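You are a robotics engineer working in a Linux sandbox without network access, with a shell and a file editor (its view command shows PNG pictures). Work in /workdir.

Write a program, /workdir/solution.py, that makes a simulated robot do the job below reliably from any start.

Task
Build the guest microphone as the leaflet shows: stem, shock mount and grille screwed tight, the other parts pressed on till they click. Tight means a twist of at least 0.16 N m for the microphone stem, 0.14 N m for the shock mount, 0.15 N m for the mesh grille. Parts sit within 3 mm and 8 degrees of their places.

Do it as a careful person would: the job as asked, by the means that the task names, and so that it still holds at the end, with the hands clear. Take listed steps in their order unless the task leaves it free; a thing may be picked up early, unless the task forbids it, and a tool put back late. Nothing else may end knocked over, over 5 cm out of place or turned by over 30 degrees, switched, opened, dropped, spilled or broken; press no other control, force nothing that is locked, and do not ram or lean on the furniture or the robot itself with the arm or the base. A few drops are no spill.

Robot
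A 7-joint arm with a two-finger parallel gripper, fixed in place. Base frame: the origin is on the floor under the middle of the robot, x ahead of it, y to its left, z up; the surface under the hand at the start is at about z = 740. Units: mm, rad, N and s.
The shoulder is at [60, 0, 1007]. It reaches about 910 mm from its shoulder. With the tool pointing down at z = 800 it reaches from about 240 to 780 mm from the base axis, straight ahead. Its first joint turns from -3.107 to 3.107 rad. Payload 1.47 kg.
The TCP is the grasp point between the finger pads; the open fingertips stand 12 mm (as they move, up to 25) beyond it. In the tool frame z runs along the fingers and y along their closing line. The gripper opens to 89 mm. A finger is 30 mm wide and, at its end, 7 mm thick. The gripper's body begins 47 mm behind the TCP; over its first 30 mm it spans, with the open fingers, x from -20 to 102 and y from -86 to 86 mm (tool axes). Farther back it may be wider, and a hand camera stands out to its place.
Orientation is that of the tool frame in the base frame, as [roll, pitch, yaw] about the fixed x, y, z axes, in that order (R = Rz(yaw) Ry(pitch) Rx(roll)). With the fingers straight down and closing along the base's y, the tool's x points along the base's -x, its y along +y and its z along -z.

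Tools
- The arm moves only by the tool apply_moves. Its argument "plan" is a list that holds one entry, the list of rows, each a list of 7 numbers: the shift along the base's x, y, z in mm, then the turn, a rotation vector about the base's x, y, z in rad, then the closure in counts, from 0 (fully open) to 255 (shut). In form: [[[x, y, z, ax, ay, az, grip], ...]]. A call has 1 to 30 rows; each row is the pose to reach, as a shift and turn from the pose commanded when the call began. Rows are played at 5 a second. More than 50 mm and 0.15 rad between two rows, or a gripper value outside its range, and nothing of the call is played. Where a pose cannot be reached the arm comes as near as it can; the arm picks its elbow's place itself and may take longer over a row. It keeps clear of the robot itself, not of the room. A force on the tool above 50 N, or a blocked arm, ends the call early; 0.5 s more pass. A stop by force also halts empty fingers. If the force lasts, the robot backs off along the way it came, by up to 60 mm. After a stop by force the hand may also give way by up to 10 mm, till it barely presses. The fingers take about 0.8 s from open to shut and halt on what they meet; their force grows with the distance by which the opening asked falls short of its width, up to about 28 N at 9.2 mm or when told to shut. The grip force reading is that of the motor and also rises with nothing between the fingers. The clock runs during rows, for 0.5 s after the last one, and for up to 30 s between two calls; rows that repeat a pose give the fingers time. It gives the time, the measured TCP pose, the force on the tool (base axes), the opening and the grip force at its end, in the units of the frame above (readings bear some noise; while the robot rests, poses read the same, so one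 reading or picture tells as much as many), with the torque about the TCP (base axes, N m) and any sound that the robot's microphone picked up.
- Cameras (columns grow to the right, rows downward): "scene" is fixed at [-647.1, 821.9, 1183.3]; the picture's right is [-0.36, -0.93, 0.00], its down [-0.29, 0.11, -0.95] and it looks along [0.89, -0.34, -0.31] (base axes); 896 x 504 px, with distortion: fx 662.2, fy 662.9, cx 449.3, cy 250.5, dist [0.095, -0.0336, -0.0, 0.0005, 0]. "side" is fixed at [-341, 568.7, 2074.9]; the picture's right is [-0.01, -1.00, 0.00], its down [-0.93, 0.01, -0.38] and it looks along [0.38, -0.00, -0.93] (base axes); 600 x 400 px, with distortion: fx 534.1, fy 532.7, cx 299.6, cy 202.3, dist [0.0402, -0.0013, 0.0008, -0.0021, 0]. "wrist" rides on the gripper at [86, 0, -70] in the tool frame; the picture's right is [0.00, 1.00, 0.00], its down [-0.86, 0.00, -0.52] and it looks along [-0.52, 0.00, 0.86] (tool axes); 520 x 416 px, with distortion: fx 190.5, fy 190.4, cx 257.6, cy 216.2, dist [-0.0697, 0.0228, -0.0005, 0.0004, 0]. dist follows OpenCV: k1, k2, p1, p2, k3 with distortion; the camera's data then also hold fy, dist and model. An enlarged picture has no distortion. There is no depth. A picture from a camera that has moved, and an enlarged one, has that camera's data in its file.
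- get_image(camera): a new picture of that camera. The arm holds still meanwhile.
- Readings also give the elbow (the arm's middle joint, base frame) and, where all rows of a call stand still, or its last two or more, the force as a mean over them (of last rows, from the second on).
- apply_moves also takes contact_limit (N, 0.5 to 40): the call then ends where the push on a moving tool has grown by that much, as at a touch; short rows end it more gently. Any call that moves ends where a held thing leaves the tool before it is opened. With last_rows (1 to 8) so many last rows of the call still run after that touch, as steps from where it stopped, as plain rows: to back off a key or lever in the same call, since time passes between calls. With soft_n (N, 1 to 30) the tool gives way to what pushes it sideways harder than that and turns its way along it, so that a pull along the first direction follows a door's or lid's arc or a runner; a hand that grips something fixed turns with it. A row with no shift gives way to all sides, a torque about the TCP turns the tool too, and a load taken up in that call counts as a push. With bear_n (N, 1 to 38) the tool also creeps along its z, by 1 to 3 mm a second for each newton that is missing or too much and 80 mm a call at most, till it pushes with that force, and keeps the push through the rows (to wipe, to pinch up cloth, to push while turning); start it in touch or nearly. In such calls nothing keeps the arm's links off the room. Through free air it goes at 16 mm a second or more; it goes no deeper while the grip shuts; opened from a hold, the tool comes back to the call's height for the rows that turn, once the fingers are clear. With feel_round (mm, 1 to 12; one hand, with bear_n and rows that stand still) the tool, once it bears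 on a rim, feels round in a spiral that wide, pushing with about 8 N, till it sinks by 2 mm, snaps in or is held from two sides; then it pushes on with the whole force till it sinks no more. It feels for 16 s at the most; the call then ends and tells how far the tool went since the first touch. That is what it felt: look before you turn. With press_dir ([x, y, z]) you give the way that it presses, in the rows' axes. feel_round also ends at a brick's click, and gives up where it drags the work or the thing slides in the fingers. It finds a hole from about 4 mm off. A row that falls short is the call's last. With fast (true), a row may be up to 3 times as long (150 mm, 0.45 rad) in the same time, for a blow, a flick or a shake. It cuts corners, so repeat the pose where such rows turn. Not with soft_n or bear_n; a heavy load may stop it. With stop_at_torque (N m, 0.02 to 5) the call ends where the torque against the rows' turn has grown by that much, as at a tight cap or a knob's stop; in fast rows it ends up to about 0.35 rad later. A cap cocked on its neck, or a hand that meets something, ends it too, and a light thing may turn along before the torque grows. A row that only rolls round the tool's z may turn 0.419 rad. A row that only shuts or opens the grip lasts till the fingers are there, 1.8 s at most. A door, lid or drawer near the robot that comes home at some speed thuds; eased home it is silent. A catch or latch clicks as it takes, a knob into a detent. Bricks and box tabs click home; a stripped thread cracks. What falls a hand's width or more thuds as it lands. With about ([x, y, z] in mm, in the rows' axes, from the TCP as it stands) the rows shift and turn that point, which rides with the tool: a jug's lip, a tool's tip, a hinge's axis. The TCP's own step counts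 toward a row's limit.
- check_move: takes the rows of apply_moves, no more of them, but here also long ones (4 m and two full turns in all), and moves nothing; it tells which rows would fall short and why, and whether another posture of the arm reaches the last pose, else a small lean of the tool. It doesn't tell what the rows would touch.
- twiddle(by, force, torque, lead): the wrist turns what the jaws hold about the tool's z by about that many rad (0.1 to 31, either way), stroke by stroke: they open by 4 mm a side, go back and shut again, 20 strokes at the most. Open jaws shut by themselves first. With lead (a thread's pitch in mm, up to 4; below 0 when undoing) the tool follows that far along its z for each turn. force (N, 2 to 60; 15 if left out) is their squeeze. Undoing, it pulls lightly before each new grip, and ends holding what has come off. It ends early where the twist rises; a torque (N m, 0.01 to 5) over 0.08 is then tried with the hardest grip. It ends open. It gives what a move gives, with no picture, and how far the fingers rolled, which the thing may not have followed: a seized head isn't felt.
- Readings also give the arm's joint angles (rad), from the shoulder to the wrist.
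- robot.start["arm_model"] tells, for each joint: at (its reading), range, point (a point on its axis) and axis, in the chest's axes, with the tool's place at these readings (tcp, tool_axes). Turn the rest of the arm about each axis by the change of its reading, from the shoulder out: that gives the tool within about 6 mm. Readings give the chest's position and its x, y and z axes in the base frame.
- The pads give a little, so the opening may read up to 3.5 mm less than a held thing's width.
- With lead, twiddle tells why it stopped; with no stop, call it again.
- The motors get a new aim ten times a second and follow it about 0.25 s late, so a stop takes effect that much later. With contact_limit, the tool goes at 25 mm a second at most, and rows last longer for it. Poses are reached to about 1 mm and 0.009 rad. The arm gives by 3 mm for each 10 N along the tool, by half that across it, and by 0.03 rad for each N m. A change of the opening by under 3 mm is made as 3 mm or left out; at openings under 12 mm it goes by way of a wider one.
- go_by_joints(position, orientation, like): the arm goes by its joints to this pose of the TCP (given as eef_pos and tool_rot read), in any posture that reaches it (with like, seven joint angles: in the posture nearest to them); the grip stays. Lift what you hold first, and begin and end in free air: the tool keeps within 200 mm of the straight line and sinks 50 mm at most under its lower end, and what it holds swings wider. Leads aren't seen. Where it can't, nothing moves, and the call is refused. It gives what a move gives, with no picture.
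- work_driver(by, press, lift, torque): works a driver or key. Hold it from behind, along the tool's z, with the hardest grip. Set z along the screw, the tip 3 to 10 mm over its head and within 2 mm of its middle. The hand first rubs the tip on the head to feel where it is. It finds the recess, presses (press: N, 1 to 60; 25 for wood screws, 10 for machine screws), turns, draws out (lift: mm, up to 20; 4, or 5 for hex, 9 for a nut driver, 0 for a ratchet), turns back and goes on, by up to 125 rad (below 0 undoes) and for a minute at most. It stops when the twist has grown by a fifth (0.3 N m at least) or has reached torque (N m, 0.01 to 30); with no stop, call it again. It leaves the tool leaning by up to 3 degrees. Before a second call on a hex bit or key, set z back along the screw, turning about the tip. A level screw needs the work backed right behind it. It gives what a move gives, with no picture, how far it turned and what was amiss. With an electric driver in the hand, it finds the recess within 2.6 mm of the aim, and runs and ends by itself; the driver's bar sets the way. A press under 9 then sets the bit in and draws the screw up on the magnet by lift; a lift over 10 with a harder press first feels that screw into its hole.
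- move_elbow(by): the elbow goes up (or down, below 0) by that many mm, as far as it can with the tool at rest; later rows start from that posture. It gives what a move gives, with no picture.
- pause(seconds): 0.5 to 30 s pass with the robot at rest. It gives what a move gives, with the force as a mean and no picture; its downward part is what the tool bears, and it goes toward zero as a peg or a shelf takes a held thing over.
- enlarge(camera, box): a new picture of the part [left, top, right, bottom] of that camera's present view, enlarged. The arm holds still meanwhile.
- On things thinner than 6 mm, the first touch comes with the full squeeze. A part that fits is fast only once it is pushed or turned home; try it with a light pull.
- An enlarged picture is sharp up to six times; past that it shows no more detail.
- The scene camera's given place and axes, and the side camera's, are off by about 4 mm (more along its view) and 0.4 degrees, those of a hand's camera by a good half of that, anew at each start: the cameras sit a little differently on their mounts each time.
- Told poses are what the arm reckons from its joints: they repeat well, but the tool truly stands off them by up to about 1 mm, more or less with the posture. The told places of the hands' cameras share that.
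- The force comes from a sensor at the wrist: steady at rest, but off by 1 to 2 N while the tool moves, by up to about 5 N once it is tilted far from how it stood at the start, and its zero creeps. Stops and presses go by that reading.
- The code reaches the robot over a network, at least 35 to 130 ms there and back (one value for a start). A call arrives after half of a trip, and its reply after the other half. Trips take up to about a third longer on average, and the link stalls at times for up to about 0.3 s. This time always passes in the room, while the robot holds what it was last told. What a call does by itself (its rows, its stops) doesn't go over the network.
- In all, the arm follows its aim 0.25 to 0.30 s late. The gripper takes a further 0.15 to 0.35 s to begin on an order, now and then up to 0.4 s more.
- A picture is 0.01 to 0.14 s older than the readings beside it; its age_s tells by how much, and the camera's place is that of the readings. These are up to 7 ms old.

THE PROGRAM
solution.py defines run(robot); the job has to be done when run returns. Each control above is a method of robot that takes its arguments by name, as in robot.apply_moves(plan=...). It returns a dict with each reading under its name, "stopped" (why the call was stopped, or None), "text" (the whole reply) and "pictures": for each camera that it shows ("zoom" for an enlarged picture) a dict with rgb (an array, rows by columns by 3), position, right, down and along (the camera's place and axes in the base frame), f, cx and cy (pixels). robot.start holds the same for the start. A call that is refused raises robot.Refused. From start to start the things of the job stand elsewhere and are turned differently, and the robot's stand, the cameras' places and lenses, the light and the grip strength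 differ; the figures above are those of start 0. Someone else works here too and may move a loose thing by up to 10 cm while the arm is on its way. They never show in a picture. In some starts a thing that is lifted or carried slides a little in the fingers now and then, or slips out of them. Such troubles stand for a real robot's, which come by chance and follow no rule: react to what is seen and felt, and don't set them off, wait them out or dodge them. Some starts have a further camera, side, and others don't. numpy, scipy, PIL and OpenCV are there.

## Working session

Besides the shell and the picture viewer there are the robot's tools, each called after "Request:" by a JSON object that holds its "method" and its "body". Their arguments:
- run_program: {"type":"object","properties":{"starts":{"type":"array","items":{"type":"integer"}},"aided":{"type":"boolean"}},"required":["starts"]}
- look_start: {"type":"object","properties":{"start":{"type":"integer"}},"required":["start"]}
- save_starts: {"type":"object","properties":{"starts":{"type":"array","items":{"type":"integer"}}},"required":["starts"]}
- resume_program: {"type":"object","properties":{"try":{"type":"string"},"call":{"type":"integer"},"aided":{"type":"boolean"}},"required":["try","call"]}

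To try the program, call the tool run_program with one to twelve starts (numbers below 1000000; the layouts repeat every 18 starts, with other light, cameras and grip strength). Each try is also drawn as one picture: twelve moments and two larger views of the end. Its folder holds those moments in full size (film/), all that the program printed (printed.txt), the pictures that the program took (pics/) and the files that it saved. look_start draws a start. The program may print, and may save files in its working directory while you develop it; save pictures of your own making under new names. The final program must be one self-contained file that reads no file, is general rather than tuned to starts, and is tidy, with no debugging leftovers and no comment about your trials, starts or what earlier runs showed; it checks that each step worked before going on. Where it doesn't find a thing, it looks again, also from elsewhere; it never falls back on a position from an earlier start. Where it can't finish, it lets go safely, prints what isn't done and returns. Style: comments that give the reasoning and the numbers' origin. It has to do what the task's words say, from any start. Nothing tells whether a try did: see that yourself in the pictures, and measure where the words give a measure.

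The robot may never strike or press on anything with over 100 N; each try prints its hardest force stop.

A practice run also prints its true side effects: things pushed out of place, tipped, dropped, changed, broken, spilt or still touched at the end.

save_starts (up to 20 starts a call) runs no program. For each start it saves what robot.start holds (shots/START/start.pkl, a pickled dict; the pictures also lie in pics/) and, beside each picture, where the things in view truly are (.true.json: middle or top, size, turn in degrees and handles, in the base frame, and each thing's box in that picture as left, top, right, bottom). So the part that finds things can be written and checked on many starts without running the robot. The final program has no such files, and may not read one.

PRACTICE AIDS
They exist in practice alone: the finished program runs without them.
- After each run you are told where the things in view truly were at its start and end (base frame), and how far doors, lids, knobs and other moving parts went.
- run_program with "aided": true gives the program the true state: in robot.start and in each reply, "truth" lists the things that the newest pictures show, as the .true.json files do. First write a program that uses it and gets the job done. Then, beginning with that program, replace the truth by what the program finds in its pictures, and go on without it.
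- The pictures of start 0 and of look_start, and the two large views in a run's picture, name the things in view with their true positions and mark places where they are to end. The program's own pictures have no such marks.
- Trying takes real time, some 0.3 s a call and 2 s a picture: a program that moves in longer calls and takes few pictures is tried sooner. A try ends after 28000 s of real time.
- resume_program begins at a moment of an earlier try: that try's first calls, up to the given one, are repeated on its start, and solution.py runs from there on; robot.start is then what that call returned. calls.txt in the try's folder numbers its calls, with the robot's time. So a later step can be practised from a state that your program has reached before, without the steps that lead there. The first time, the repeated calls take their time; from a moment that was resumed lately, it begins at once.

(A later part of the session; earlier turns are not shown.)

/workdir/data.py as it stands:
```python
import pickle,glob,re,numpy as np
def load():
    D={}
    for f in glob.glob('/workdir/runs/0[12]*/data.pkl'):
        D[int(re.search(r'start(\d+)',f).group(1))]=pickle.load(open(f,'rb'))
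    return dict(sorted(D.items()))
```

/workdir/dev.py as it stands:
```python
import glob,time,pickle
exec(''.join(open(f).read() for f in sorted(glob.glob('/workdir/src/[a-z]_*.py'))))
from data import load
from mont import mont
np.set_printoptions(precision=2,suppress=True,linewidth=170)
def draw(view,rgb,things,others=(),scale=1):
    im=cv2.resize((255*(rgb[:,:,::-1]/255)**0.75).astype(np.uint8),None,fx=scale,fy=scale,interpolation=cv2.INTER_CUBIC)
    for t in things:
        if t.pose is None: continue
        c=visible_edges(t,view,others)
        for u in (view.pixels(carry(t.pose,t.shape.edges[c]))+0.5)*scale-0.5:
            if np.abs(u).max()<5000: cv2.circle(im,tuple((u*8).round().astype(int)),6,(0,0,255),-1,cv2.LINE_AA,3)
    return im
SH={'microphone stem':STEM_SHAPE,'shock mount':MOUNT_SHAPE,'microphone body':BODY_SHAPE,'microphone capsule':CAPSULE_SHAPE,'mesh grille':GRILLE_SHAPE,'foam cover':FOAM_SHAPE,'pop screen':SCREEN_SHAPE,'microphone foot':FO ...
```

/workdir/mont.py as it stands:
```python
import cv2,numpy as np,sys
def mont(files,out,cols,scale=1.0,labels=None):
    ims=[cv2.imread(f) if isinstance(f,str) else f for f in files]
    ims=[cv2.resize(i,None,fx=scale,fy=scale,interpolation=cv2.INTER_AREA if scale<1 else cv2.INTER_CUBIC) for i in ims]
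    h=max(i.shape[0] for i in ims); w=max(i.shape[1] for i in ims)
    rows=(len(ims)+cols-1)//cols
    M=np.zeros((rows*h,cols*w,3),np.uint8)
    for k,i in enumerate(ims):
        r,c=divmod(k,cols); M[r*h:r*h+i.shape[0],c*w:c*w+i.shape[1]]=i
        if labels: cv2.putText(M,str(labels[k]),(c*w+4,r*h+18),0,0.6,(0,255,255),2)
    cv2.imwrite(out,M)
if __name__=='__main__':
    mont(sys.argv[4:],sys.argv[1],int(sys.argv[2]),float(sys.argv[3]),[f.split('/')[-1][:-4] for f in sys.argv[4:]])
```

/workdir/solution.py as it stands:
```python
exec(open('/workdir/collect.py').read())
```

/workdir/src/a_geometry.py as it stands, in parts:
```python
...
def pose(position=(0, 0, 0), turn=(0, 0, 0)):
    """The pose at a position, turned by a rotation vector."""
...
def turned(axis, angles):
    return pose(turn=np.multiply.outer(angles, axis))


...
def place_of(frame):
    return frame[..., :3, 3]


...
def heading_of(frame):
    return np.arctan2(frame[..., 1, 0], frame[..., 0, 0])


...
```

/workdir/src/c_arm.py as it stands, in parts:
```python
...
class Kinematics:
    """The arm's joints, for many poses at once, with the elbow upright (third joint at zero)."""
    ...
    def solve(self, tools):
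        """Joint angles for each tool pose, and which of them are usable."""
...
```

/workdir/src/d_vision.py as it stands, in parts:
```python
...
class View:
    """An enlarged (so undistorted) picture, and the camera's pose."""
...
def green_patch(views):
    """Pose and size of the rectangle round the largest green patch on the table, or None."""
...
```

View /workdir/v/m1.png

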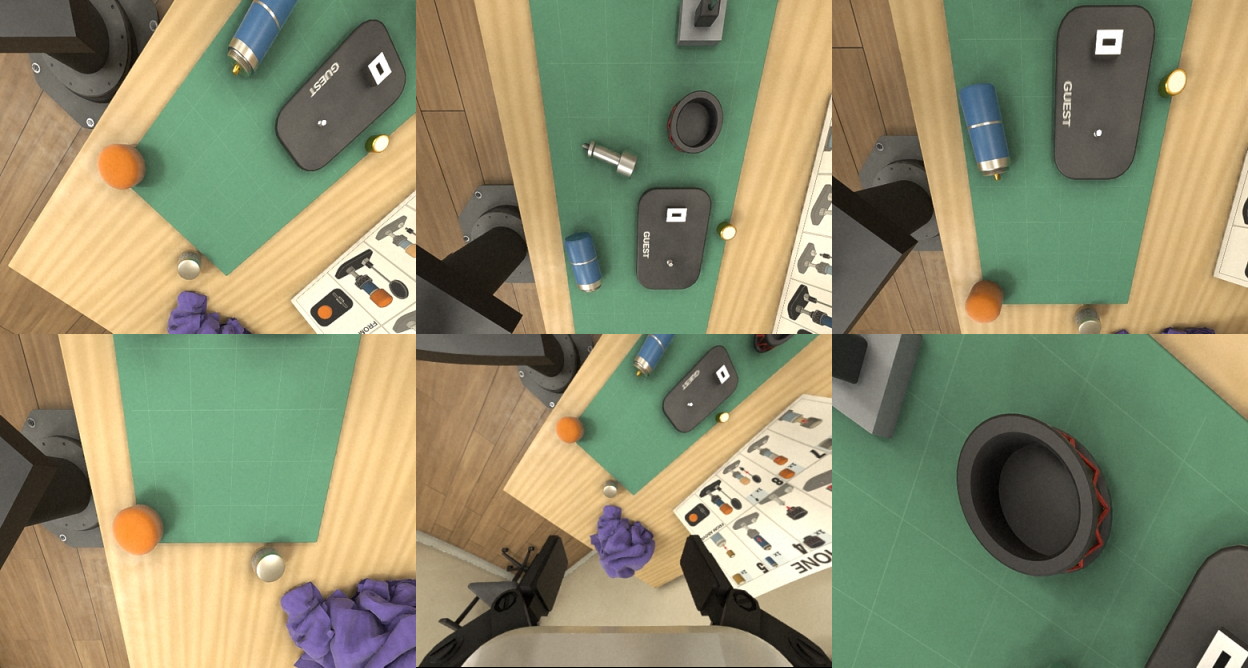

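```bash
cd /workdir && cat lib0.py; ls runs/017_start11 runs/012_start11; for r in 008 009 010 011 012 013 014 015 016 017; do echo == $r $(wc -l < runs/${r}_start11/printed.txt) $(wc -l < runs/${r}_start11/calls.txt); done
```

```text
import numpy as np, cv2, pickle
from scipy.spatial.transform import Rotation as Rot
def Rof(r): return Rot.from_euler('xyz',r['tool_rot']).as_matrix()
def down(az,tilt=0,taz=None):
    """tool down, camera on side az+pi (looks toward az); tilt: z leans toward taz"""
    x=-np.array([np.cos(az),np.sin(az),0]); z=np.array([0,0,-1.]); R=np.c_[x,np.cross(z,x),z]
    if tilt:
        t=az if taz is None else taz
        R=Rot.from_rotvec(tilt*np.array([np.sin(t),-np.cos(t),0])).as_matrix()@R
    return R
class A:
    def __init__(s,robot):
        s.r=robot; s.last=robot.start; s.g=0; s.truth={}; s.up(robot.start); s.pics=[]
    def up(s,r):
        if 'eef_pos' in r: s.last=r; s.p=np.array(r['eef_pos']); s.R=Rof(r)
        for t in r.get('truth',[]) or []: s.truth[t['name']]=t
        return r
    def say(s,tag,r):
        print('--',tag,'|',r['text'].replace('\n','; ').split('; elbow')[0], '|| extra:',[l for l in r['text'].split('\n') if not l.split(':')[0] in ('time_s','eef_pos','tool_rot','force','moment','gripper_width','gripper_force','joint angles','elbow','chest position','chest axes')], list(r.get('pictures',{})))
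    def go(s,p,R=None,g=None,step=45,astep=0.14,tag=None,**k):
        if R is None: R=s.R
        if g is None: g=s.g
        s.g=g
        while True:
            d=np.array(p)-s.p; w=Rot.from_matrix(R@s.R.T).as_rotvec()
            n=int(max(1,np.ceil(np.linalg.norm(d)/step),np.ceil(np.linalg.norm(w)/astep)))
            m=min(n,30)
            rows=[[*map(float,d*(i+1)/n),*map(float,w*(i+1)/n),g] for i in range(m)]
            r=s.up(s.r.apply_moves(plan=[rows],**k))
            if tag or r['stopped']: s.say(tag,r)
            if m==n or r['stopped']: return r
    def rel(s,d,w=(0,0,0),n=1,g=None,hold=0,tag=None,**k):
        if g is None: g=s.g
        s.g=g
        rows=[[*map(float,np.array(d)*(i+1)/n),*map(float,np.array(w)*(i+1)/n),g] for i in range(n)]
        rows+=[rows[-1]]*hold
        r=s.up(s.r.apply_moves(plan=[rows],**k))
        if tag or r['stopped']: s.say(tag,r)
        return r
    def grip(s,g,tag=None): return s.rel((0,0,0),g=g,tag=tag)
    def img(s,cam='wrist'):
        r=s.up(s.r.get_image(camera=cam)); p=r['pictures'][cam]; s.pics.append((cam,p,s.p,s.R)); return p
    def campose(s):
        pos=s.p+s.R@np.array([86,0,-70.]); a=np.radians(31.05)
        return pos,s.R@np.array([0,1.,0]),s.R@np.array([-np.cos(a),0,-np.sin(a)]),s.R@np.array([-np.sin(a),0,np.cos(a)])
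    def zoom(s,P,half,cam='wrist'):
        c=s.r.start['pictures'][cam]
        if cam=='wrist': pos,ri,do,al=s.campose()
        else: pos,ri,do,al=c['position'],c['right'],c['down'],c['along']
        d=np.array(P)-pos; z=d@al; u=c['cx']+c['f']*(d@ri)/z; v=c['cy']+c['f']*(d@do)/z; h=c['f']*half/z
        H,W=c['rgb'].shape[:2]; w=h*W/H
        box=[int(max(0,u-w)),int(max(0,v-h)),int(min(W,u+w)),int(min(H,v+h))]
        r=s.up(s.r.enlarge(camera=cam,box=box)); p=r['pictures']['zoom']; s.pics.append(('zoom',p,s.p,s.R)); return p
    def lookpose(s,P,dist,R):
        a=np.radians(31.05); al=R@np.array([-np.sin(a),0,np.cos(a)])
        return np.array(P)-al*dist-R@np.array([86,0,-70.])
    def dump(s,name='pics.pkl'): pickle.dump(s.pics,open(name,'wb'))

def rodr(w):
    t=np.linalg.norm(w)
    if t<1e-12: return np.eye(3)
    k=w/t; K=np.array([[0,-k[2],k[1]],[k[2],0,-k[0]],[-k[1],k[0],0]])
    return np.eye(3)+np.sin(t)*K+(1-np.cos(t))*K@K
class Kin:
    def __init__(s,st):
        m=st['arm_model']; C=np.array(st['chest axes']).T; c=np.array(st['chest position'])
        s.q0=np.array(m['at']); s.rng=np.array(m['range']); s.pt=np.array(m['point'])@C.T+c; s.ax=np.array(m['axis'])@C.T
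        s.ax/=np.linalg.norm(s.ax,axis=1)[:,None]
        s.p0=C@np.array(m['tcp'])+c; s.R0=C@np.array(m['tool_axes']).T
    def fk(s,q):
        R=np.eye(3); t=np.zeros(3); P=[];Ax=[]
        for i in range(7):
            p=R@s.pt[i]+t; a=R@s.ax[i]; P.append(p); Ax.append(a)
            Ri=rodr(a*(q[i]-s.q0[i])); R=Ri@R; t=Ri@(t-p)+p
        return R@s.p0+t,R@s.R0,np.array(P),np.array(Ax)
    def ik(s,p,R,q):
        q=np.array(q,float)
        for it in range(100):
            pp,RR,P,Ax=s.fk(q)
            e=np.r_[(p-pp)/300,Rot.from_matrix(R@RR.T).as_rotvec(),-0.3*q[2]]
            J=np.r_[np.cross(Ax,pp-P).T/300,Ax.T,0.3*np.eye(7)[2:3]]
            if np.linalg.norm(e)<1e-4: return q
            d=np.linalg.solve(J.T@J+1e-4*np.eye(7),J.T@e); d*=min(1,0.4/np.abs(d).max())
            q=q+d
            for j in (0,4,6): q[j]=(q[j]+np.pi)%(2*np.pi)-np.pi
        return None
    def best(s,p,R):
        az=np.arctan2(p[1],p[0]-60); out=[]
        for q5 in (0,1.3,-1.3):
            q=s.ik(np.array(p,float),R,[az,0.3,0,1.7,q5,1.2,0])
            if q is not None and np.all(q>s.rng[:,0]+.02) and np.all(q<s.rng[:,1]-.02): out.append(q)
        return min(out,key=lambda q:abs(q[4])) if out else None
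def goj(a,p,R,tag=None):
    if not hasattr(a,'k'): a.k=Kin(a.r.start)
    q=a.k.best(p,R)
    print('ik',None if q is None else q.round(2))
    k={} if q is None else dict(like=[float(x) for x in q])
    r=a.up(a.r.go_by_joints(position=[float(x) for x in p],orientation=[float(x) for x in Rot.from_matrix(R).as_euler('xyz')],**k))
    if tag: a.say(tag,r)
    return r
A.goj=goj
Z=np.array([0,0,1.])
def cnt(w): return float(np.clip((89-w)/89*255,0,255))
def tip(w): return 12+np.sqrt(55**2-(35.465-(89-w)/2)**2)-42.04
def unit(v): v=np.array(v,float); return v/np.linalg.norm(v)
def hd(az): return np.array([np.cos(az),np.sin(az),0])
def frame(x,z): x=unit(x); z=unit(z); return np.c_[x,np.cross(z,x),z]
def call(a,name,tag=None,**k):
    r=a.up(getattr(a.r,name)(**k)); a.say(tag or name,r); return r
A.call=call
def tr(a,n):
    a.img('side'); print('   TRUTH',a.truth[n])
A.tr=tr
def say(s,tag,r):
    skip=('time_s','tool_rot','joint angles','elbow','chest position','chest axes',"joints allow a turn about the tool's z of",'gripper_force')
    print('--',tag,'|','; '.join(l for l in r['text'].split('\n') if l.split(':')[0] not in skip),'| stopped:',r['stopped'])
A.say=say
def gop(a,p,R,tag=None):
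    if not hasattr(a,'k'): a.k=Kin(a.r.start)
    q1=a.k.best(p,R); q0=np.array(a.last['joint angles'])
    if q1 is None: raise Exception('no ik')
    print('ik',q1.round(2))
    ts=np.linspace(0,1,200); F=[a.k.fk(q0+(q1-q0)*t)[:2] for t in ts]
    e0=a.p-F[0][0]; F=[(f[0]+e0*(1-t),f[1]) for f,t in zip(F,ts)]
    zmin=min(a.p[2],p[2]); F=[(np.r_[f[0][:2],max(f[0][2],zmin)],f[1]) for f in F]
    W=[]; last=(a.p,a.R)
    for i,f in enumerate(F):
        if i==199 or np.linalg.norm(f[0]-last[0])>40 or Rot.from_matrix(f[1]@last[1].T).magnitude()>0.11: W.append(f); last=f
    while W:
        rows=[]
        for f in W[:30]:
            w=Rot.from_matrix(f[1]@a.R.T).as_rotvec()
            if np.linalg.norm(w)>2.2: break
            rows.append([*map(float,f[0]-a.p),*map(float,w),a.g])
        W=W[len(rows):]
        r=a.up(a.r.apply_moves(plan=[rows]))
        if r['stopped']: a.say('STOP',r); return r
    if tag: a.say(tag,r); print('    q',r['joint angles'])
    return r
A.goj=gop
def say(s,tag,r):
    skip=('tool_rot','joint angles','elbow','chest position','chest axes',"joints allow a turn about the tool's z of",'gripper_force')
    print('--',tag,'|','; '.join(l.split('; the commanded')[0] for l in r['text'].split('\n') if l.split(':')[0] not in skip))
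A.say=say
def tr(a,*ns):
    a.img('side')
    for n in ns:
        t=a.truth[n]; print('   TRUTH',n,t['centre'],t['yaw'],t['tilt'],t['foot_top_z'])
A.tr=tr
def resume(robot,n):
    a=A.__new__(A); a.r=robot; a.truth={}; a.pics=[]; a.st=pickle.load(open(f'/workdir/shots/{n}/start.pkl','rb'))
    a.up(robot.pause(seconds=0.5)); a.k=Kin(a.st); a.g=255 if a.last['gripper_force']>10 else cnt(a.last['gripper_width'])
    robot.start['pictures']=a.st['pictures']
    return a
def call(a,name,tag=None,**k):
    r=a.up(getattr(a.r,name)(**k)); a.say(tag or name,r)
    if name=='twiddle': a.g=cnt(r['gripper_width'])
    return r
A.call=call
runs/012_start11:
calls.txt
film
film.png
pics
pics.pkl
printed.txt
solution.py

runs/017_start11:
calls.txt
film
film.png
pics
printed.txt
solution.py
== 008 8 35
== 009 53 84
== 010 31 53
== 011 5 55
== 012 28 85
== 013 37 121
== 014 17 107
== 015 61 184
== 016 25 223
== 017 18 230
```

```bash
cd /workdir && cut -c1-260 runs/017_start11/printed.txt | head -40; echo; cut -c1-200 runs/017_start11/calls.txt | head -12
```

```text
[7.0, -131.0, -18.0, 123.0, -90.0]
[(1.377, 0.24, ''), (1.414, 0.24, ''), (1.456, 0.24, ''), (1.491, 0.26, ''), (1.527, 0.26, '')]
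[-4.0, -135.0, -21.0, 123.0, -90.0]
[(1.508, -0.25, ''), (1.466, -0.23, ''), (1.426, -0.24, ''), (1.388, -0.22, ''), (1.344, -0.19, ''), (1.309, -0.17, ''), (1.271, -0.16, ''), (1.23, -0.13, ''), (1.187, -0.1, '')]
[15.0, -116.0, -2.0, 123.0, -90.0]
[(1.222, 0.13, ''), (1.26, 0.14, ''), (1.297, 0.16, ''), (1.337, 0.19, ''), (1.379, 0.2, ''), (1.414, 0.22, ''), (1.45, 0.22, ''), (1.496, 0.24, ''), (1.532, 0.25, ''), (1.576, 0.3, ''), (1.611, 0.28, ''), (1.642, 0.53, ''), (1.679, 0.78, ''), (1.726, 0.61, ''
[-11.0, -141.0, -27.0, 117.0, -91.0]
ik [ 0.   -0.35 -0.    2.6  -0.    0.9   0.  ]
-- STOP | time_s: 438.2; eef_pos: [443.1, 15.4, 977.0]; force: [0.2, -0.2, -0.7]; moment: [0.05, 0.03, 0.02]; gripper_width: 88.7; stops so far: 1, the hardest at 63 N; stopped in row 13: the force on the tool passed its limit at 63 N (the readings are from af
0 770 [(330, np.float64(2.96), 'every row is in reach'), (300, np.float64(3.06), 'every row is in reach'), (280, np.float64(3.12), 'every row is in reach'), (260, None, 'every row is in reach'), (240, None, 'every row is in reach')]
0 900 [(330, np.float64(2.8), 'every row is in reach'), (300, np.float64(2.88), 'every row is in reach'), (280, np.float64(2.93), 'every row is in reach'), (260, np.float64(2.98), 'every row is in reach'), (240, np.float64(3.02), 'every row is in reach')]
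1.6 770 [(330, np.float64(2.96), 'every row is in reach'), (300, np.float64(3.06), 'every row is in reach'), (280, np.float64(3.12), 'every row is in reach'), (260, None, 'every row is in reach'), (240, None, 'every row is in reach')]
1.6 900 [(330, np.float64(2.8), 'every row is in reach'), (300, np.float64(2.88), 'every row is in reach'), (280, np.float64(2.93), 'every row is in reach'), (260, np.float64(2.98), 'every row is in reach'), (240, np.float64(3.02), 'every row is in reach')]
2.8 770 [(330, np.float64(2.96), 'every row is in reach'), (300, np.float64(3.06), 'would fall short: row 2 (row 2: the arm would meet the robot'), (280, np.float64(3.12), 'would fall short: row 2 (row 2: the arm would meet the robot'), (260, None, 'would fall
2.8 900 [(330, np.float64(2.8), 'every row is in reach'), (300, np.float64(2.88), 'every row is in reach'), (280, np.float64(2.93), 'would fall short: row 2 (row 2: the arm would meet the robot'), (260, np.float64(2.98), 'would fall short: row 2 (row 2: the ar
{'stopped': None, 'text': 'every row is in reach', 'every row is in reach': '', 'truth': [{'name': 'microphone stem', 'centre': [465.0, 52.0, 799.0], 'size': [30.0, 30.0, 70.0], 'yaw': 118.0, 'tilt': 0, 'foot_top_z': [764.0, 834.0]}, {'name': 'shock mount', 'c
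0.95 times; it has an f, cx and cy of its own {'position': array([ 508.7,  -39.1, 1053.4]), 'right': array([-0.5635, -0.8206, -0.0954]), 'down': array([-0.752 ,  0.4617,  0.4706]), 'along': array([-0.342 ,  0.3369, -0.8772]), 'f': 181.0, 'cx': 258.1, 'cy': 216
1.41 times; it has an f, cx and cy of its own {'position': array([ 508.7,  -39.1, 1053.4]), 'right': array([-0.5635, -0.8205, -0.0954]), 'down': array([-0.752 ,  0.4617,  0.4706]), 'along': array([-0.342 ,  0.3369, -0.8772]), 'f': 269.3, 'cx': 402.7, 'cy': 292

1 1.4 s apply_moves
2 3.9 s go_by_joints
3 8.4 s apply_moves
4 10.2 s apply_moves
5 10.2 s enlarge
6 11.6 s apply_moves
7 11.6 s get_image
8 13.2 s pause
9 17.6 s apply_moves
10 20.2 s apply_moves
11 20.2 s get_image
12 21.2 s apply_moves
```

```bash
cd /workdir && for r in 013 015 016; do echo == $r; cat runs/${r}_start11/solution.py | cut -c1-220; done; cut -c1-250 runs/015_start11/printed.txt | head -62
```

```text
== 013
import sys,os,time
sys.path.insert(0,'/workdir')
from lib0 import *
def push(a,name,lim=24):
    for i in range(40):
        r=a.rel((0,0,-1.5),hold=1); print('    push',r['eef_pos'],r['force'],r['gripper_width'],r.get('heard'))
        if r['force'][2]>lim or r.get('heard'): break
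    a.tr(name)
def run(robot):
    a=resume(robot,11)
    a.rel((0,0,4)); a.grip(cnt(70)); a.go(a.p-a.R[:,2]*70+Z*30); a.go(a.p+Z*70); a.tr('microphone body')
    X=np.array([465.3,52.2,0])
    R=down(np.radians(-90)); p=np.array([302,102,746+4+tip(23)])
    a.grip(cnt(50)); a.goj(p+Z*230,R); a.go(p,R,tag='at'); a.grip(255,'grip'); a.go(p+Z*220,tag='lift'); a.img()
    p=X+Z*(937+4+tip(23)); a.goj(p+Z*20,R); a.go(p+Z*2,R,tag='above'); a.zoom(p,50,'scene')
    a.go(p-Z*12,R,contact_limit=3,tag='touch'); a.tr('microphone capsule')
    push(a,'microphone capsule')
    a.rel((0,0,3)); a.grip(cnt(70),'open'); a.go(a.p+Z*60)
    p=np.array([528,-114,746+14+tip(43)]); R=down(np.radians(-110))
    a.goj(p+Z*230,R); a.go(p,R,tag='at'); a.grip(255,'grip'); a.go(p+Z*230,tag='lift'); a.img()
    R=down(np.radians(-90))
    p=X+Z*(951+14+tip(43)); a.goj(p+Z*20,R); a.go(p+Z*2,R,tag='above'); a.zoom(p,50,'scene')
    a.go(p-Z*35,R,contact_limit=3,tag='touch'); a.tr('mesh grille')
    a.rel((0,0,0),hold=2,bear_n=5,tag='bear'); a.tr('mesh grille')
    a.call('twiddle',by=31,force=15,torque=0.2,lead=1.25); a.tr('mesh grille','microphone body','shock mount','microphone stem','microphone foot')
    a.go(a.p+Z*70); a.grip(0)
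    a.dump()
== 015
import sys,os,time
sys.path.insert(0,'/workdir')
from lib0 import *
def run(robot):
    a=resume(robot,11); t0=time.time()
    X=np.array([465.1,52.0,0]); a.grip(cnt(70)); a.go(a.p+Z*30)
    p=np.array([528,-114,746+14+tip(43)]); R=down(np.radians(-110))
    a.goj(p+Z*230,R); a.go(p,R); a.grip(255); a.go(p+Z*230)
    R=down(np.radians(-90))
    p=X+Z*(951+14+tip(43)); a.goj(p+Z*20,R); a.go(p+Z*2,R)
    a.go(p-Z*35,R,contact_limit=3,tag='touch')
    def roll(w,**k):
        while abs(w)>1e-6:
            d=np.clip(w,-2.9,2.9); n=int(np.ceil(abs(d)/k.get('st',0.4))); w-=d
            r=a.rel(-Z*k.get('lead',0)*d/6.283,-Z*d,n=n,**k.get('o',{}))
            print('roll',round(d,2),r['eef_pos'],r['force'],r['moment'],r['joint angles'][6],r['time_s'],round(time.time()-t0))
            if r['stopped']: return True
    done=0
    for i in range(5):
        w=2.7-a.last['joint angles'][6]; w=min(w,17-done)
        if roll(w,lead=1.,st=0.4,o=dict(stop_at_torque=0.08)): break
        done+=w
        if done>16.9: break
        a.grip(cnt(52)); roll(-2.7-a.last['joint angles'][6]); a.grip(255)
    a.tr('mesh grille')
    r=a.rel((0,0,0),-Z*2.9,n=30,stop_at_torque=0.08,tag='slow'); print(r['joint angles'][6])
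    for i in range(12):
        r=a.rel((0,0,0),-Z*0.025,hold=1); print(r['joint angles'][6],r['moment'],r.get('heard'))
        if r['moment'][2]>0.3: break
    a.tr('mesh grille','microphone body','shock mount','microphone stem','microphone foot')
    a.grip(0,'open'); a.go(a.p+Z*70); a.tr('mesh grille')
    p=np.array([400,-174,746+20+tip(58)]); R=down(np.radians(-110))
    a.goj(p+Z*250,R); a.go(p,R)
    for w in (60,56,52,48): r=a.grip(cnt(w)); print(w,r['gripper_width'],r['gripper_force'])
    a.go(p+Z*240,tag='lift'); a.img()
    R=down(np.radians(-90)); p=X+Z*(968+20+tip(58)); a.goj(p+Z*20,R); a.go(p+Z*2,R,tag='above'); a.zoom(p,60,'scene')
    a.go(p-Z*60,R,contact_limit=3,tag='touch'); a.tr('foam cover')
    for f in (5,10,15,20,25,30):
        r=a.rel((0,0,0),hold=6,bear_n=f,soft_n=1,tag='bear %d'%f); a.tr('foam cover')
        if r.get('heard'): break
    a.rel((0,0,3)); a.grip(0); a.go(a.p+Z*60); a.tr('foam cover')
    a.dump()
== 016
import sys,os,time
sys.path.insert(0,'/workdir')
from lib0 import *
def run(robot):
    a=resume(robot,11); t0=time.time()
    X=np.array([465.1,52.0,0]); a.grip(cnt(14))
    a.go(X+Z*(984+25+4)); a.go(X+Z*(984+25-8),contact_limit=2,tag='touch')
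    for f in (5,10,15,20,25,30):
        r=a.rel((0,0,0),hold=6,bear_n=f,soft_n=1,tag='bear %d'%f); a.tr('foam cover')
        if r.get('heard'): break
    a.go(a.p+Z*60); a.tr('foam cover')
    R=down(0)@np.eye(3); R=down(np.pi)   # camera on the far side
    p=np.array([475,320,968-28+tip(13)]); a.grip(cnt(40))
    a.goj(p+Z*90,R,'over'); a.img(); a.go(p,R,tag='at'); a.grip(255,'grip'); a.tr('pop screen'); a.img()
    a.go(p+Z*45,R,tag='lift'); a.img(); a.zoom(a.p-Z*200,25); a.zoom(a.p-Z*200,25,'scene'); a.tr('pop screen')
    p=np.array([465,128,p[2]+34]); a.go(p+Z*11,R); a.go(p+Z*2,R,tag='above'); a.zoom(a.p-Z*215,25); a.tr('pop screen')
    a.go(p-Z*20,R,contact_limit=2,tag='touch'); a.tr('pop screen'); a.zoom(a.p-Z*200,25,'scene')
    for f in (5,10,15,20,25,30):
        r=a.rel((0,0,0),hold=6,bear_n=f,soft_n=1,tag='bear %d'%f); a.tr('pop screen')
        if r.get('heard'): break
    a.rel((0,0,0),hold=6,bear_n=1,soft_n=1); a.grip(cnt(40)); a.go(a.p+Z*60); a.tr('pop screen')
    a.dump()
ik [-0.24  0.01 -0.    1.89 -0.    1.24 -1.46]
ik [ 0.13 -0.23 -0.    2.16 -0.    1.21 -1.44]
-- touch | time_s: 338.1; eef_pos: [465.3, 52.3, 963.1]; force: [-0.2, 0.5, 1.2]; moment: [-0.05, 0.01, -0.01]; gripper_width: 42.8; stopped in row 1: the force on the tool changed by as much as was asked
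roll 2.9 [465.4, 52.7, 962.6] [-0.4, -0.2, 0.2] [-0.02, -0.07, 0.01] 1.412 341.1 13
roll 1.24 [465.3, 52.7, 962.4] [-0.2, 0.0, -0.1] [0.0, -0.05, 0.0] 2.637 342.5 14
roll -2.9 [465.4, 52.5, 962.7] [-0.6, 0.1, 0.3] [0.0, -0.1, -0.01] -0.218 345.9 16
roll -2.44 [465.2, 52.2, 962.5] [-0.6, -0.1, 0.2] [0.02, -0.09, 0.0] -2.621 347.9 17
roll 2.9 [465.5, 52.6, 962.2] [-0.8, -0.1, 0.6] [0.0, -0.12, 0.01] 0.239 352.0 21
roll 2.42 [465.4, 52.3, 961.8] [-0.7, 0.3, 0.0] [0.0, -0.1, -0.01] 2.623 354.0 24
roll -2.9 [465.3, 52.6, 961.6] [-0.7, 0.1, 0.3] [0.01, -0.11, 0.0] -0.234 357.4 26
roll -2.42 [465.4, 51.9, 961.6] [-0.5, -0.1, 0.4] [0.03, -0.09, -0.01] -2.62 359.4 26
roll 2.9 [465.6, 52.2, 961.3] [-0.7, 0.3, 0.3] [0.01, -0.08, 0.03] 0.236 364.5 32
roll 2.42 [465.4, 52.7, 960.8] [-0.5, 0.0, 0.6] [0.03, -0.09, 0.02] 2.62 366.5 34
roll -2.9 [465.2, 52.6, 960.3] [-0.9, 0.0, 0.4] [0.02, -0.13, -0.01] -0.237 369.9 36
roll -2.42 [465.2, 52.5, 960.6] [-0.6, -0.1, 0.3] [0.04, -0.1, 0.01] -2.618 372.1 37
roll 2.22 [465.6, 52.6, 959.9] [-0.4, -0.3, 0.4] [0.06, -0.09, 0.02] -0.426 376.0 41
   TRUTH mesh grille [465.0, 52.0, 946.0] 109.0 0 [923.0, 969.0]
-- slow | time_s: 380.0; eef_pos: [465.5, 52.3, 959.6]; force: [-0.7, -0.1, 0.3]; moment: [0.03, -0.09, -0.03]; gripper_width: 42.0; stopped in row 17: the torque grew by the amount asked
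1.051
1.072 [0.08, -0.09, 0.12] None
1.094 [0.05, -0.1, 0.13] None
1.117 [0.07, -0.1, 0.15] None
1.14 [0.05, -0.09, 0.14] None
1.168 [0.03, -0.14, 0.18] None
1.189 [0.04, -0.13, 0.19] None
1.213 [0.04, -0.12, 0.21] None
1.237 [0.06, -0.09, 0.21] None
1.262 [0.05, -0.09, 0.23] None
1.286 [0.08, -0.11, 0.23] None
1.309 [0.06, -0.11, 0.24] None
1.333 [0.08, -0.08, 0.24] None
   TRUTH mesh grille [465.0, 52.0, 945.0] 6.0 0 [922.0, 968.0]
   TRUTH microphone body [465.0, 52.0, 890.0] -131.0 0 [842.0, 937.0]
   TRUTH shock mount [465.0, 52.0, 846.0] -18.0 0 [824.0, 868.0]
   TRUTH microphone stem [465.0, 52.0, 799.0] 123.0 0 [764.0, 834.0]
   TRUTH microphone foot [465.0, 80.0, 763.0] -90.0 0 [746.0, 780.0]
-- open | time_s: 393.4; eef_pos: [465.5, 52.3, 959.6]; force: [-0.6, -0.4, 0.1]; mean force: [-0.66, -0.41, 0.17]; moment: [0.06, -0.09, 0.01]; gripper_width: 88.7
   TRUTH mesh grille [465.0, 52.0, 945.0] 7.0 0 [922.0, 968.0]
ik [-0.47 -0.33  0.    2.17 -0.    1.3  -1.69]
60 59.7 0.1
56 56.4 1.5
52 51.7 2.1
48 47.7 2.2
-- lift | time_s: 408.8; eef_pos: [400.1, -173.9, 1026.6]; force: [-0.6, -0.5, 0.2]; moment: [0.1, -0.08, 0.0]; gripper_width: 47.1
ik [ 0.13 -0.24 -0.    2.11 -0.    1.27 -1.44]
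-- above | time_s: 411.4; eef_pos: [464.9, 50.5, 1010.7]; force: [-0.5, -0.5, 0.5]; moment: [0.09, -0.08, 0.0]; gripper_width: 47.1
-- touch | time_s: 412.6; eef_pos: [465.0, 51.4, 1009.3]; force: [-0.4, -0.6, 0.2]; moment: [0.09, -0.07, 0.0]; gripper_width: 47.7; stopped in row 1: the force on the tool changed by as much as was asked
   TRUTH foam cover [465.0, 52.0, 998.0] 118.0 1 [969.0, 1028.0]
-- bear 5 | time_s: 414.7; eef_pos: [465.5, 51.5, 1005.1]; force: [-1.3, -0.3, 4.3]; mean force: [-0.94, -0.44, 3.12]; moment: [0.08, 0.02, 0.01]; gripper_width: 47.7
   TRUTH foam cover [465.0, 52.0, 997.0] 118.0 1 [967.0, 1026.0]
-- bear 10 | time_s: 416.1; eef_pos: [465.8, 51.4, 1001.9]; force: [-0.4, -0.5, 0.5]; mean force: [-1.14, -0.37, 5.22]; moment: [0.08, -0.06, 0.0]; gripper_width: 47.7; stopped in row 4: the held thing left the tool
   TRUTH foam cover [466.0, 52.0, 997.0] 117.0 1 [968.0, 1027.0]
-- bear 15 | time_s: 418.1; eef_pos: [465.9, 51.6, 984.6]; force: [-1.2, -0.4, 6.0]; mean force: [-1.57, -0.28, 6.05]; moment: [0.1, 0.02, 0.0]; gripper_width: 48.5
   TRUTH foam cover [466.0, 53.0, 996.0] 116.0 1 [967.0, 1026.0]
-- bear 20 | time_s: 420.2; eef_pos: [466.5, 51.6, 976.6]; force: [-1.8, -0.6, 19.5]; mean force: [-1.83, -0.72, 14.09]; moment: [0.09, 0.16, 0.0]; gripper_width: 49.2
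   TRUTH foam cover [466.0, 53.0, 994.0] 116.0 2 [964.0, 1024.0]
-- bear 25 | time_s: 422.2; eef_pos: [466.3, 51.3, 974.8]; force: [-1.0, -0.9, 25.3]; mean force: [-1.91, -1.15, 23.18]; moment: [0.1, -0.13, -0.06]; gripper_width: 50.4
   TRUTH foam cover [466.0, 53.0, 993.0] 116.0 2 [963.0, 1023.0]
-- bear 30 | time_s: 424.3; eef_pos: [466.0, 51.1, 974.2]; force: [-0.1, -1.0, 28.6]; mean force: [-1.25, -0.66, 28.91]; moment: [0.12, -0.11, -0.06]; gripper_width: 50.7
   TRUTH foam cover [466.0, 52.0, 993.0] 116.0 1 [963.0, 1022.0]
   TRUTH foam cover [465.0, 52.0, 955.0] 109.0 0 [926.0, 984.0]
```

```bash
cd /workdir && python --version && cp -r src src_bak1 && python - <<'E'
from dev import *
D=load()
class R: pass
r=R(); r.start=D[20]['start']
k=Kinematics(r.start)
print(k.points.round(0),k.low,k.high)
for z in (770,800,900,964,1010,1060):
  for lean in (0,20,35):
    rs=np.arange(200,900,5.)
    T=pose(np.c_[60+0*rs,rs,z+0*rs])@turned(EX,np.radians(lean))@turned(UP,-np.pi/2)@HAND_DOWN
    q,ok=k.solve(T); print(z,lean,rs[ok].min(),rs[ok].max(),end=' | ')
  print()
# board guess from the start pictures
import glob,json
for n in range(18):
    st=pickle.load(open(f'shots/{n}/start.pkl','rb'))
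    th={}
    for f in glob.glob(f'shots/{n}/pics/*.true.json'):
        for t in json.load(open(f))['things']: th[t['name']]=t
    b=th['green work board']; o=f'{n} {list(st["pictures"])}'
    for cams in (['scene','wrist'],['scene'],['wrist']):
        g=green_patch([View(st['pictures'][c]) for c in cams])
        o+=' | '+('None' if g is None else f"{(place_of(g[0])[:2]-b['centre'][:2]).round()} {np.degrees(heading_of(g[0]))-b['yaw']:.0f} {g[1].round()}")
    print(o)
E
```

```text
Python 3.13.15
[[  60.    0. 1007.]
 [  60.    0. 1007.]
 [  73.   16. 1299.]
 [ 106.   57. 1296.]
 [ 322.  326. 1361.]
 [ 322.  326. 1361.]
 [ 369.  386. 1264.]] [-2.85 -1.82 -2.85  0.45 -2.85  0.3  -2.85] [2.85 1.86 2.85 3.08 2.85 2.91 2.85]
770 0 235.0 720.0 | 770 20 650.0 800.0 | 770 35 815.0 845.0 | 
800 0 230.0 720.0 | 800 20 620.0 800.0 | 800 35 805.0 850.0 | 
900 0 200.0 705.0 | 900 20 280.0 795.0 | 900 35 745.0 850.0 | 
964 0 200.0 690.0 | 964 20 200.0 780.0 | 964 35 315.0 840.0 | 
1010 0 200.0 670.0 | 1010 20 200.0 770.0 | 1010 35 210.0 830.0 | 
1060 0 200.0 650.0 | 1060 20 200.0 750.0 | 1060 35 200.0 815.0 | 
0 ['scene', 'wrist', 'side'] | [-13.   7.] 0 [588. 261.] | [-12.   7.] 1 [588. 260.] | [-5. -7.] -0 [557. 249.]
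1 ['scene', 'wrist', 'side'] | [-4.  7.] -0 [585. 257.] | [-4.  7.] -0 [585. 257.] | [-1. -4.] -0 [549. 246.]
2 ['scene', 'wrist', 'side'] | [  1. -10.] -0 [585. 257.] | [  7. -24.] 1 [561. 250.] | [-3. -2.] -0 [569. 252.]
3 ['scene', 'wrist', 'side'] | [  3. -10.] -0 [592. 264.] | [  3. -10.] -0 [592. 264.] | [4. 2.] 1 [545. 243.]
4 ['scene', 'wrist', 'side'] | [-8.  8.] 1 [580. 273.] | [-16.   8.] 1 [580. 257.] | [3. 6.] -0 [548. 248.]
5 ['scene', 'wrist', 'side'] | [  4. -16.] -0 [588. 263.] | [ 10. -22.] -0 [571. 263.] | [-3. -3.] -0 [560. 255.]
6 ['scene', 'wrist', 'side'] | [0. 0.] -0 [585. 260.] | [0. 0.] -0 [585. 260.] | [ 2. -8.] -0 [549. 246.]
7 ['scene', 'wrist', 'side'] | [-2.  2.] 0 [580. 256.] | [-2.  2.] 0 [580. 256.] | [3. 1.] -1 [560. 251.]
8 ['scene', 'wrist', 'side'] | [-5.  1.] 1 [592. 264.] | [-5.  1.] 1 [592. 264.] | [-3.  1.] -0 [557. 252.]
9 ['scene', 'wrist', 'side'] | [  7. -26.] -0 [563. 272.] | [  1. -32.] -0 [563. 255.] | [ 15. -18.] -0 [529. 249.]
10 ['scene', 'wrist', 'side'] | [2. 4.] -0 [599. 265.] | [2. 4.] -0 [599. 265.] | [ 7. -7.] -0 [554. 249.]
11 ['scene', 'wrist', 'side'] | [ 3. -2.] -0 [580. 256.] | [ 3. -2.] -0 [580. 256.] | [3. 8.] -0 [552. 248.]
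12 ['scene', 'wrist', 'side'] | [  2. -17.] -0 [588. 260.] | [  5. -24.] -0 [574. 255.] | [-4. -5.] -0 [563. 252.]
13 ['scene', 'wrist', 'side'] | [-11.  -5.] 0 [583. 264.] | [-14.  -8.] -0 [583. 257.] | [-1. -4.] 0 [564. 250.]
14 ['scene', 'wrist', 'side'] | [-11.  -4.] -0 [580. 264.] | [-14. -11.] 0 [567. 255.] | [-1. 14.] -0 [544. 244.]
15 ['scene', 'wrist', 'side'] | [ 21. -28.] -0 [566. 268.] | [ 16. -32.] -0 [566. 255.] | [ 18. -12.] -0 [536. 250.]
16 ['scene', 'wrist', 'side'] | [ 1. -5.] -0 [585. 257.] | [-1. -7.] 1 [583. 258.] | [ 2. -1.] -1 [561. 244.]
17 ['scene', 'wrist', 'side'] | [-2. -1.] -0 [588. 260.] | [-2. -1.] -0 [588. 260.] | [-2. -9.] -0 [554. 243.]
```

```bash
cd /workdir && python - <<'E'
from dev import *
D=load()
class R: pass
r=R(); r.start=D[20]['start']
k=Kinematics(r.start)
print(np.array(r.start['arm_model']['range']))
az=np.radians(np.arange(0,181,20))
for lean,z in ((25,775),(25,840),(65,795),(65,910),(90,945)):
  print('lean',lean,'z',z,'az',np.degrees(az))
  for rr in (260,350,450,550,650):
    T=pose([60+rr,0,z])@turned(UP,az)@turned(EY,-np.radians(lean))@(turned(UP,np.pi) if lean>30 else np.eye(4))@HAND_DOWN
    q,ok=k.solve(T)
    print(rr,' '.join(f"{'*' if o else ' '}({a[4]:.1f},{a[5]:.2f},{a[6]:.1f})" for a,o in zip(q,ok)))
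E
```

```text
[[-3.05  3.05]
 [-2.02  2.06]
 [-3.05  3.05]
 [-0.05  3.16]
 [-3.05  3.05]
 [-1.66  3.11]
 [-3.05  3.05]]
lean 25 z 775 az [  0.  20.  40.  60.  80. 100. 120. 140. 160. 180.]
260  (0.0,-0.39,3.1)  (2.1,0.07,0.9)  (1.4,0.27,1.1) *(1.1,0.46,0.9) *(0.8,0.60,0.8) *(0.6,0.72,0.6) *(0.5,0.80,0.5) *(0.3,0.87,0.3) *(0.1,0.91,0.2) *(-0.0,0.92,-0.0)
350  (0.0,-0.32,3.1)  (1.9,0.09,1.1)  (1.4,0.27,1.1) *(1.1,0.45,1.0) *(0.8,0.61,0.8) *(0.6,0.75,0.7) *(0.4,0.86,0.5) *(0.3,0.95,0.4) *(0.1,1.00,0.2) *(-0.0,1.02,-0.0)
450  (0.0,-0.19,3.1)  (1.5,0.10,1.5)  (1.2,0.30,1.3) *(1.0,0.49,1.1) *(0.7,0.67,1.0) *(0.6,0.83,0.8) *(0.4,0.97,0.6) *(0.3,1.08,0.4) *(0.1,1.16,0.2) *(-0.0,1.18,-0.0)
550  (-0.0,-0.03,-3.1)  (1.0,0.15,1.9) *(0.9,0.36,1.6) *(0.8,0.57,1.3) *(0.6,0.77,1.1) *(0.5,0.97,0.9) *(0.4,1.14,0.7) *(0.3,1.29,0.5) *(0.1,1.38,0.2) *(-0.0,1.42,-0.0)
650  (-0.0,0.16,-3.1)  (0.6,0.27,2.3) *(0.7,0.47,1.8) *(0.6,0.70,1.5) *(0.5,0.94,1.3) *(0.4,1.19,1.1) *(0.3,1.46,0.8)  (0.2,1.83,0.6)  (0.1,1.89,0.3)  (-0.0,1.92,-0.0)
lean 25 z 840 az [  0.  20.  40.  60.  80. 100. 120. 140. 160. 180.]
260  (-0.0,0.36,-3.1)  (0.4,0.41,2.4)  (0.6,0.56,1.8) *(0.7,0.72,1.3) *(0.6,0.85,1.0) *(0.5,0.96,0.8) *(0.4,1.04,0.6) *(0.2,1.10,0.4) *(0.1,1.14,0.2) *(-0.0,1.15,-0.0)
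350  (-0.0,0.04,-3.1)  (0.8,0.17,2.1) *(0.9,0.39,1.6) *(0.8,0.60,1.3) *(0.6,0.78,1.0) *(0.5,0.92,0.8) *(0.4,1.04,0.6) *(0.3,1.13,0.4) *(0.1,1.18,0.2) *(-0.0,1.20,-0.0)
450  (-0.0,0.04,-3.1)  (0.8,0.18,2.1) *(0.8,0.39,1.7) *(0.7,0.61,1.4) *(0.6,0.80,1.1) *(0.5,0.97,0.9) *(0.4,1.12,0.7) *(0.2,1.23,0.5) *(0.1,1.30,0.2) *(-0.0,1.33,-0.0)
550  (-0.0,0.14,-3.1)  (0.6,0.25,2.3) *(0.7,0.46,1.8) *(0.7,0.68,1.5) *(0.6,0.89,1.2) *(0.5,1.09,1.0) *(0.4,1.27,0.8) *(0.2,1.41,0.5) *(0.1,1.51,0.3) *(-0.0,1.55,-0.0)
650  (-0.0,0.29,-3.1) *(0.4,0.38,2.4) *(0.6,0.57,1.9) *(0.6,0.80,1.6) *(0.5,1.05,1.3) *(0.4,1.30,1.1) *(0.3,1.59,0.9)  (0.3,1.96,0.7)  (0.1,2.01,0.3)  (-0.0,2.03,-0.0)
lean 65 z 795 az [  0.  20.  40.  60.  80. 100. 120. 140. 160. 180.]
260  (0.0,-2.34,0.0)  (2.1,1.10,-3.1)  (1.6,1.13,-3.0)  (1.2,1.19,-3.0)  (0.9,1.27,-2.9)  (0.7,1.38,-2.9)  (0.5,1.49,-2.9)  (0.3,1.59,-3.0)  (0.2,1.66,-3.0)  (-0.0,1.68,3.1)
350  (0.0,-1.88,0.0)  (2.4,1.04,-3.1)  (1.8,1.08,-3.0)  (1.4,1.16,-2.9) *(1.1,1.29,-2.8) *(0.8,1.44,-2.8) *(0.6,1.60,-2.8)  (0.4,1.74,-2.9)  (0.2,1.84,-3.0)  (-0.0,1.88,3.1)
450  (0.0,-1.50,0.0)  (2.5,0.94,-3.0) *(1.9,1.01,-2.8) *(1.5,1.13,-2.7) *(1.1,1.31,-2.7) *(0.9,1.51,-2.6) *(0.6,1.74,-2.7) *(0.4,1.97,-2.8)  (0.2,2.18,-2.9)  (-0.0,2.30,3.1)
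550  (0.0,-1.21,-0.0)  (2.5,0.80,-2.9) *(2.0,0.93,-2.7) *(1.5,1.11,-2.6) *(1.1,1.34,-2.5) *(0.9,1.62,-2.5) *(0.7,2.00,-2.4)  (0.6,2.38,-2.5)  (0.3,2.50,-2.8)  (-0.0,2.54,3.1)
650  (0.0,-0.96,-0.0) *(2.5,0.66,-2.8) *(1.9,0.84,-2.5) *(1.5,1.09,-2.4) *(1.1,1.40,-2.3)  (1.0,1.88,-2.1)  (0.8,2.18,-2.2)  (0.5,2.38,-2.5)  (0.2,2.48,-2.8)  (-0.0,2.51,3.1)
lean 65 z 910 az [  0.  20.  40.  60.  80. 100. 120. 140. 160. 180.]
260  (-0.0,-0.81,0.0)  (1.0,0.86,-1.4)  (1.2,1.31,-2.3) *(1.0,1.43,-2.5) *(0.8,1.53,-2.6) *(0.7,1.64,-2.7) *(0.5,1.75,-2.8)  (0.3,1.85,-2.9)  (0.2,1.92,-3.0)  (-0.0,1.94,3.1)
350  (0.0,-1.29,0.0) *(2.2,0.57,-2.5) *(1.6,1.00,-2.4) *(1.2,1.27,-2.5) *(1.0,1.46,-2.6) *(0.8,1.63,-2.6) *(0.6,1.80,-2.7) *(0.4,1.95,-2.8)  (0.2,2.06,-3.0)  (-0.0,2.10,3.1)
450  (0.0,-1.10,0.0) *(2.3,0.61,-2.6) *(1.8,0.91,-2.5) *(1.4,1.18,-2.4) *(1.1,1.43,-2.5) *(0.8,1.66,-2.5) *(0.7,1.91,-2.6) *(0.5,2.15,-2.7) *(0.3,2.37,-2.8)  (-0.0,2.51,3.1)
550  (0.0,-0.93,-0.0) *(2.3,0.57,-2.6) *(1.8,0.85,-2.4) *(1.4,1.14,-2.3) *(1.1,1.43,-2.3) *(0.9,1.74,-2.3) *(0.8,2.12,-2.3)  (0.6,2.52,-2.4)  (0.3,2.65,-2.8)  (-0.0,2.69,3.1)
650  (0.0,-0.75,-0.0) *(2.3,0.49,-2.5) *(1.7,0.79,-2.3) *(1.4,1.12,-2.2) *(1.1,1.47,-2.1)  (1.0,1.98,-1.9)  (0.9,2.29,-2.1)  (0.6,2.51,-2.5)  (0.3,2.62,-2.8)  (-0.0,2.65,3.1)
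lean 90 z 945 az [  0.  20.  40.  60.  80. 100. 120. 140. 160. 180.]
260  (-0.0,-0.71,0.0)  (1.5,1.62,-2.5)  (1.3,1.70,-2.8) *(1.1,1.77,-2.8) *(0.9,1.86,-2.8) *(0.7,1.98,-2.8) *(0.6,2.10,-2.8)  (0.4,2.22,-2.9)  (0.2,2.30,-3.0)  (-0.0,2.34,3.1)
350  (0.0,-2.16,0.0)  (2.2,1.27,-2.8) *(1.7,1.53,-2.8) *(1.3,1.67,-2.7) *(1.1,1.82,-2.7) *(0.9,1.99,-2.7) *(0.7,2.17,-2.7) *(0.5,2.35,-2.8)  (0.3,2.51,-2.9)  (-0.0,2.57,3.1)
450  (0.0,-1.81,0.0)  (2.4,1.26,-2.9) *(1.9,1.43,-2.7) *(1.5,1.60,-2.7) *(1.2,1.79,-2.6) *(1.0,2.02,-2.5) *(0.9,2.28,-2.5) *(0.8,2.59,-2.4)  (0.5,2.92,-2.6)  (-0.0,2.99,3.1)
550  (0.0,-1.55,0.0)  (2.5,1.18,-2.9) *(2.0,1.34,-2.7) *(1.6,1.53,-2.5) *(1.3,1.77,-2.4) *(1.2,2.06,-2.3)  (1.3,2.46,-1.9)  (0.9,2.83,-2.3)  (0.3,2.99,-2.8)  (0.0,3.02,-3.1)
650  (0.0,-1.32,-0.0) *(2.6,1.06,-2.8) *(2.1,1.23,-2.6) *(1.7,1.47,-2.4) *(1.4,1.75,-2.2)  (1.4,2.12,-1.9)  (1.3,2.51,-1.9)  (0.7,2.83,-2.4)  (0.3,2.92,-2.8)  (0.0,2.94,-3.1)
```

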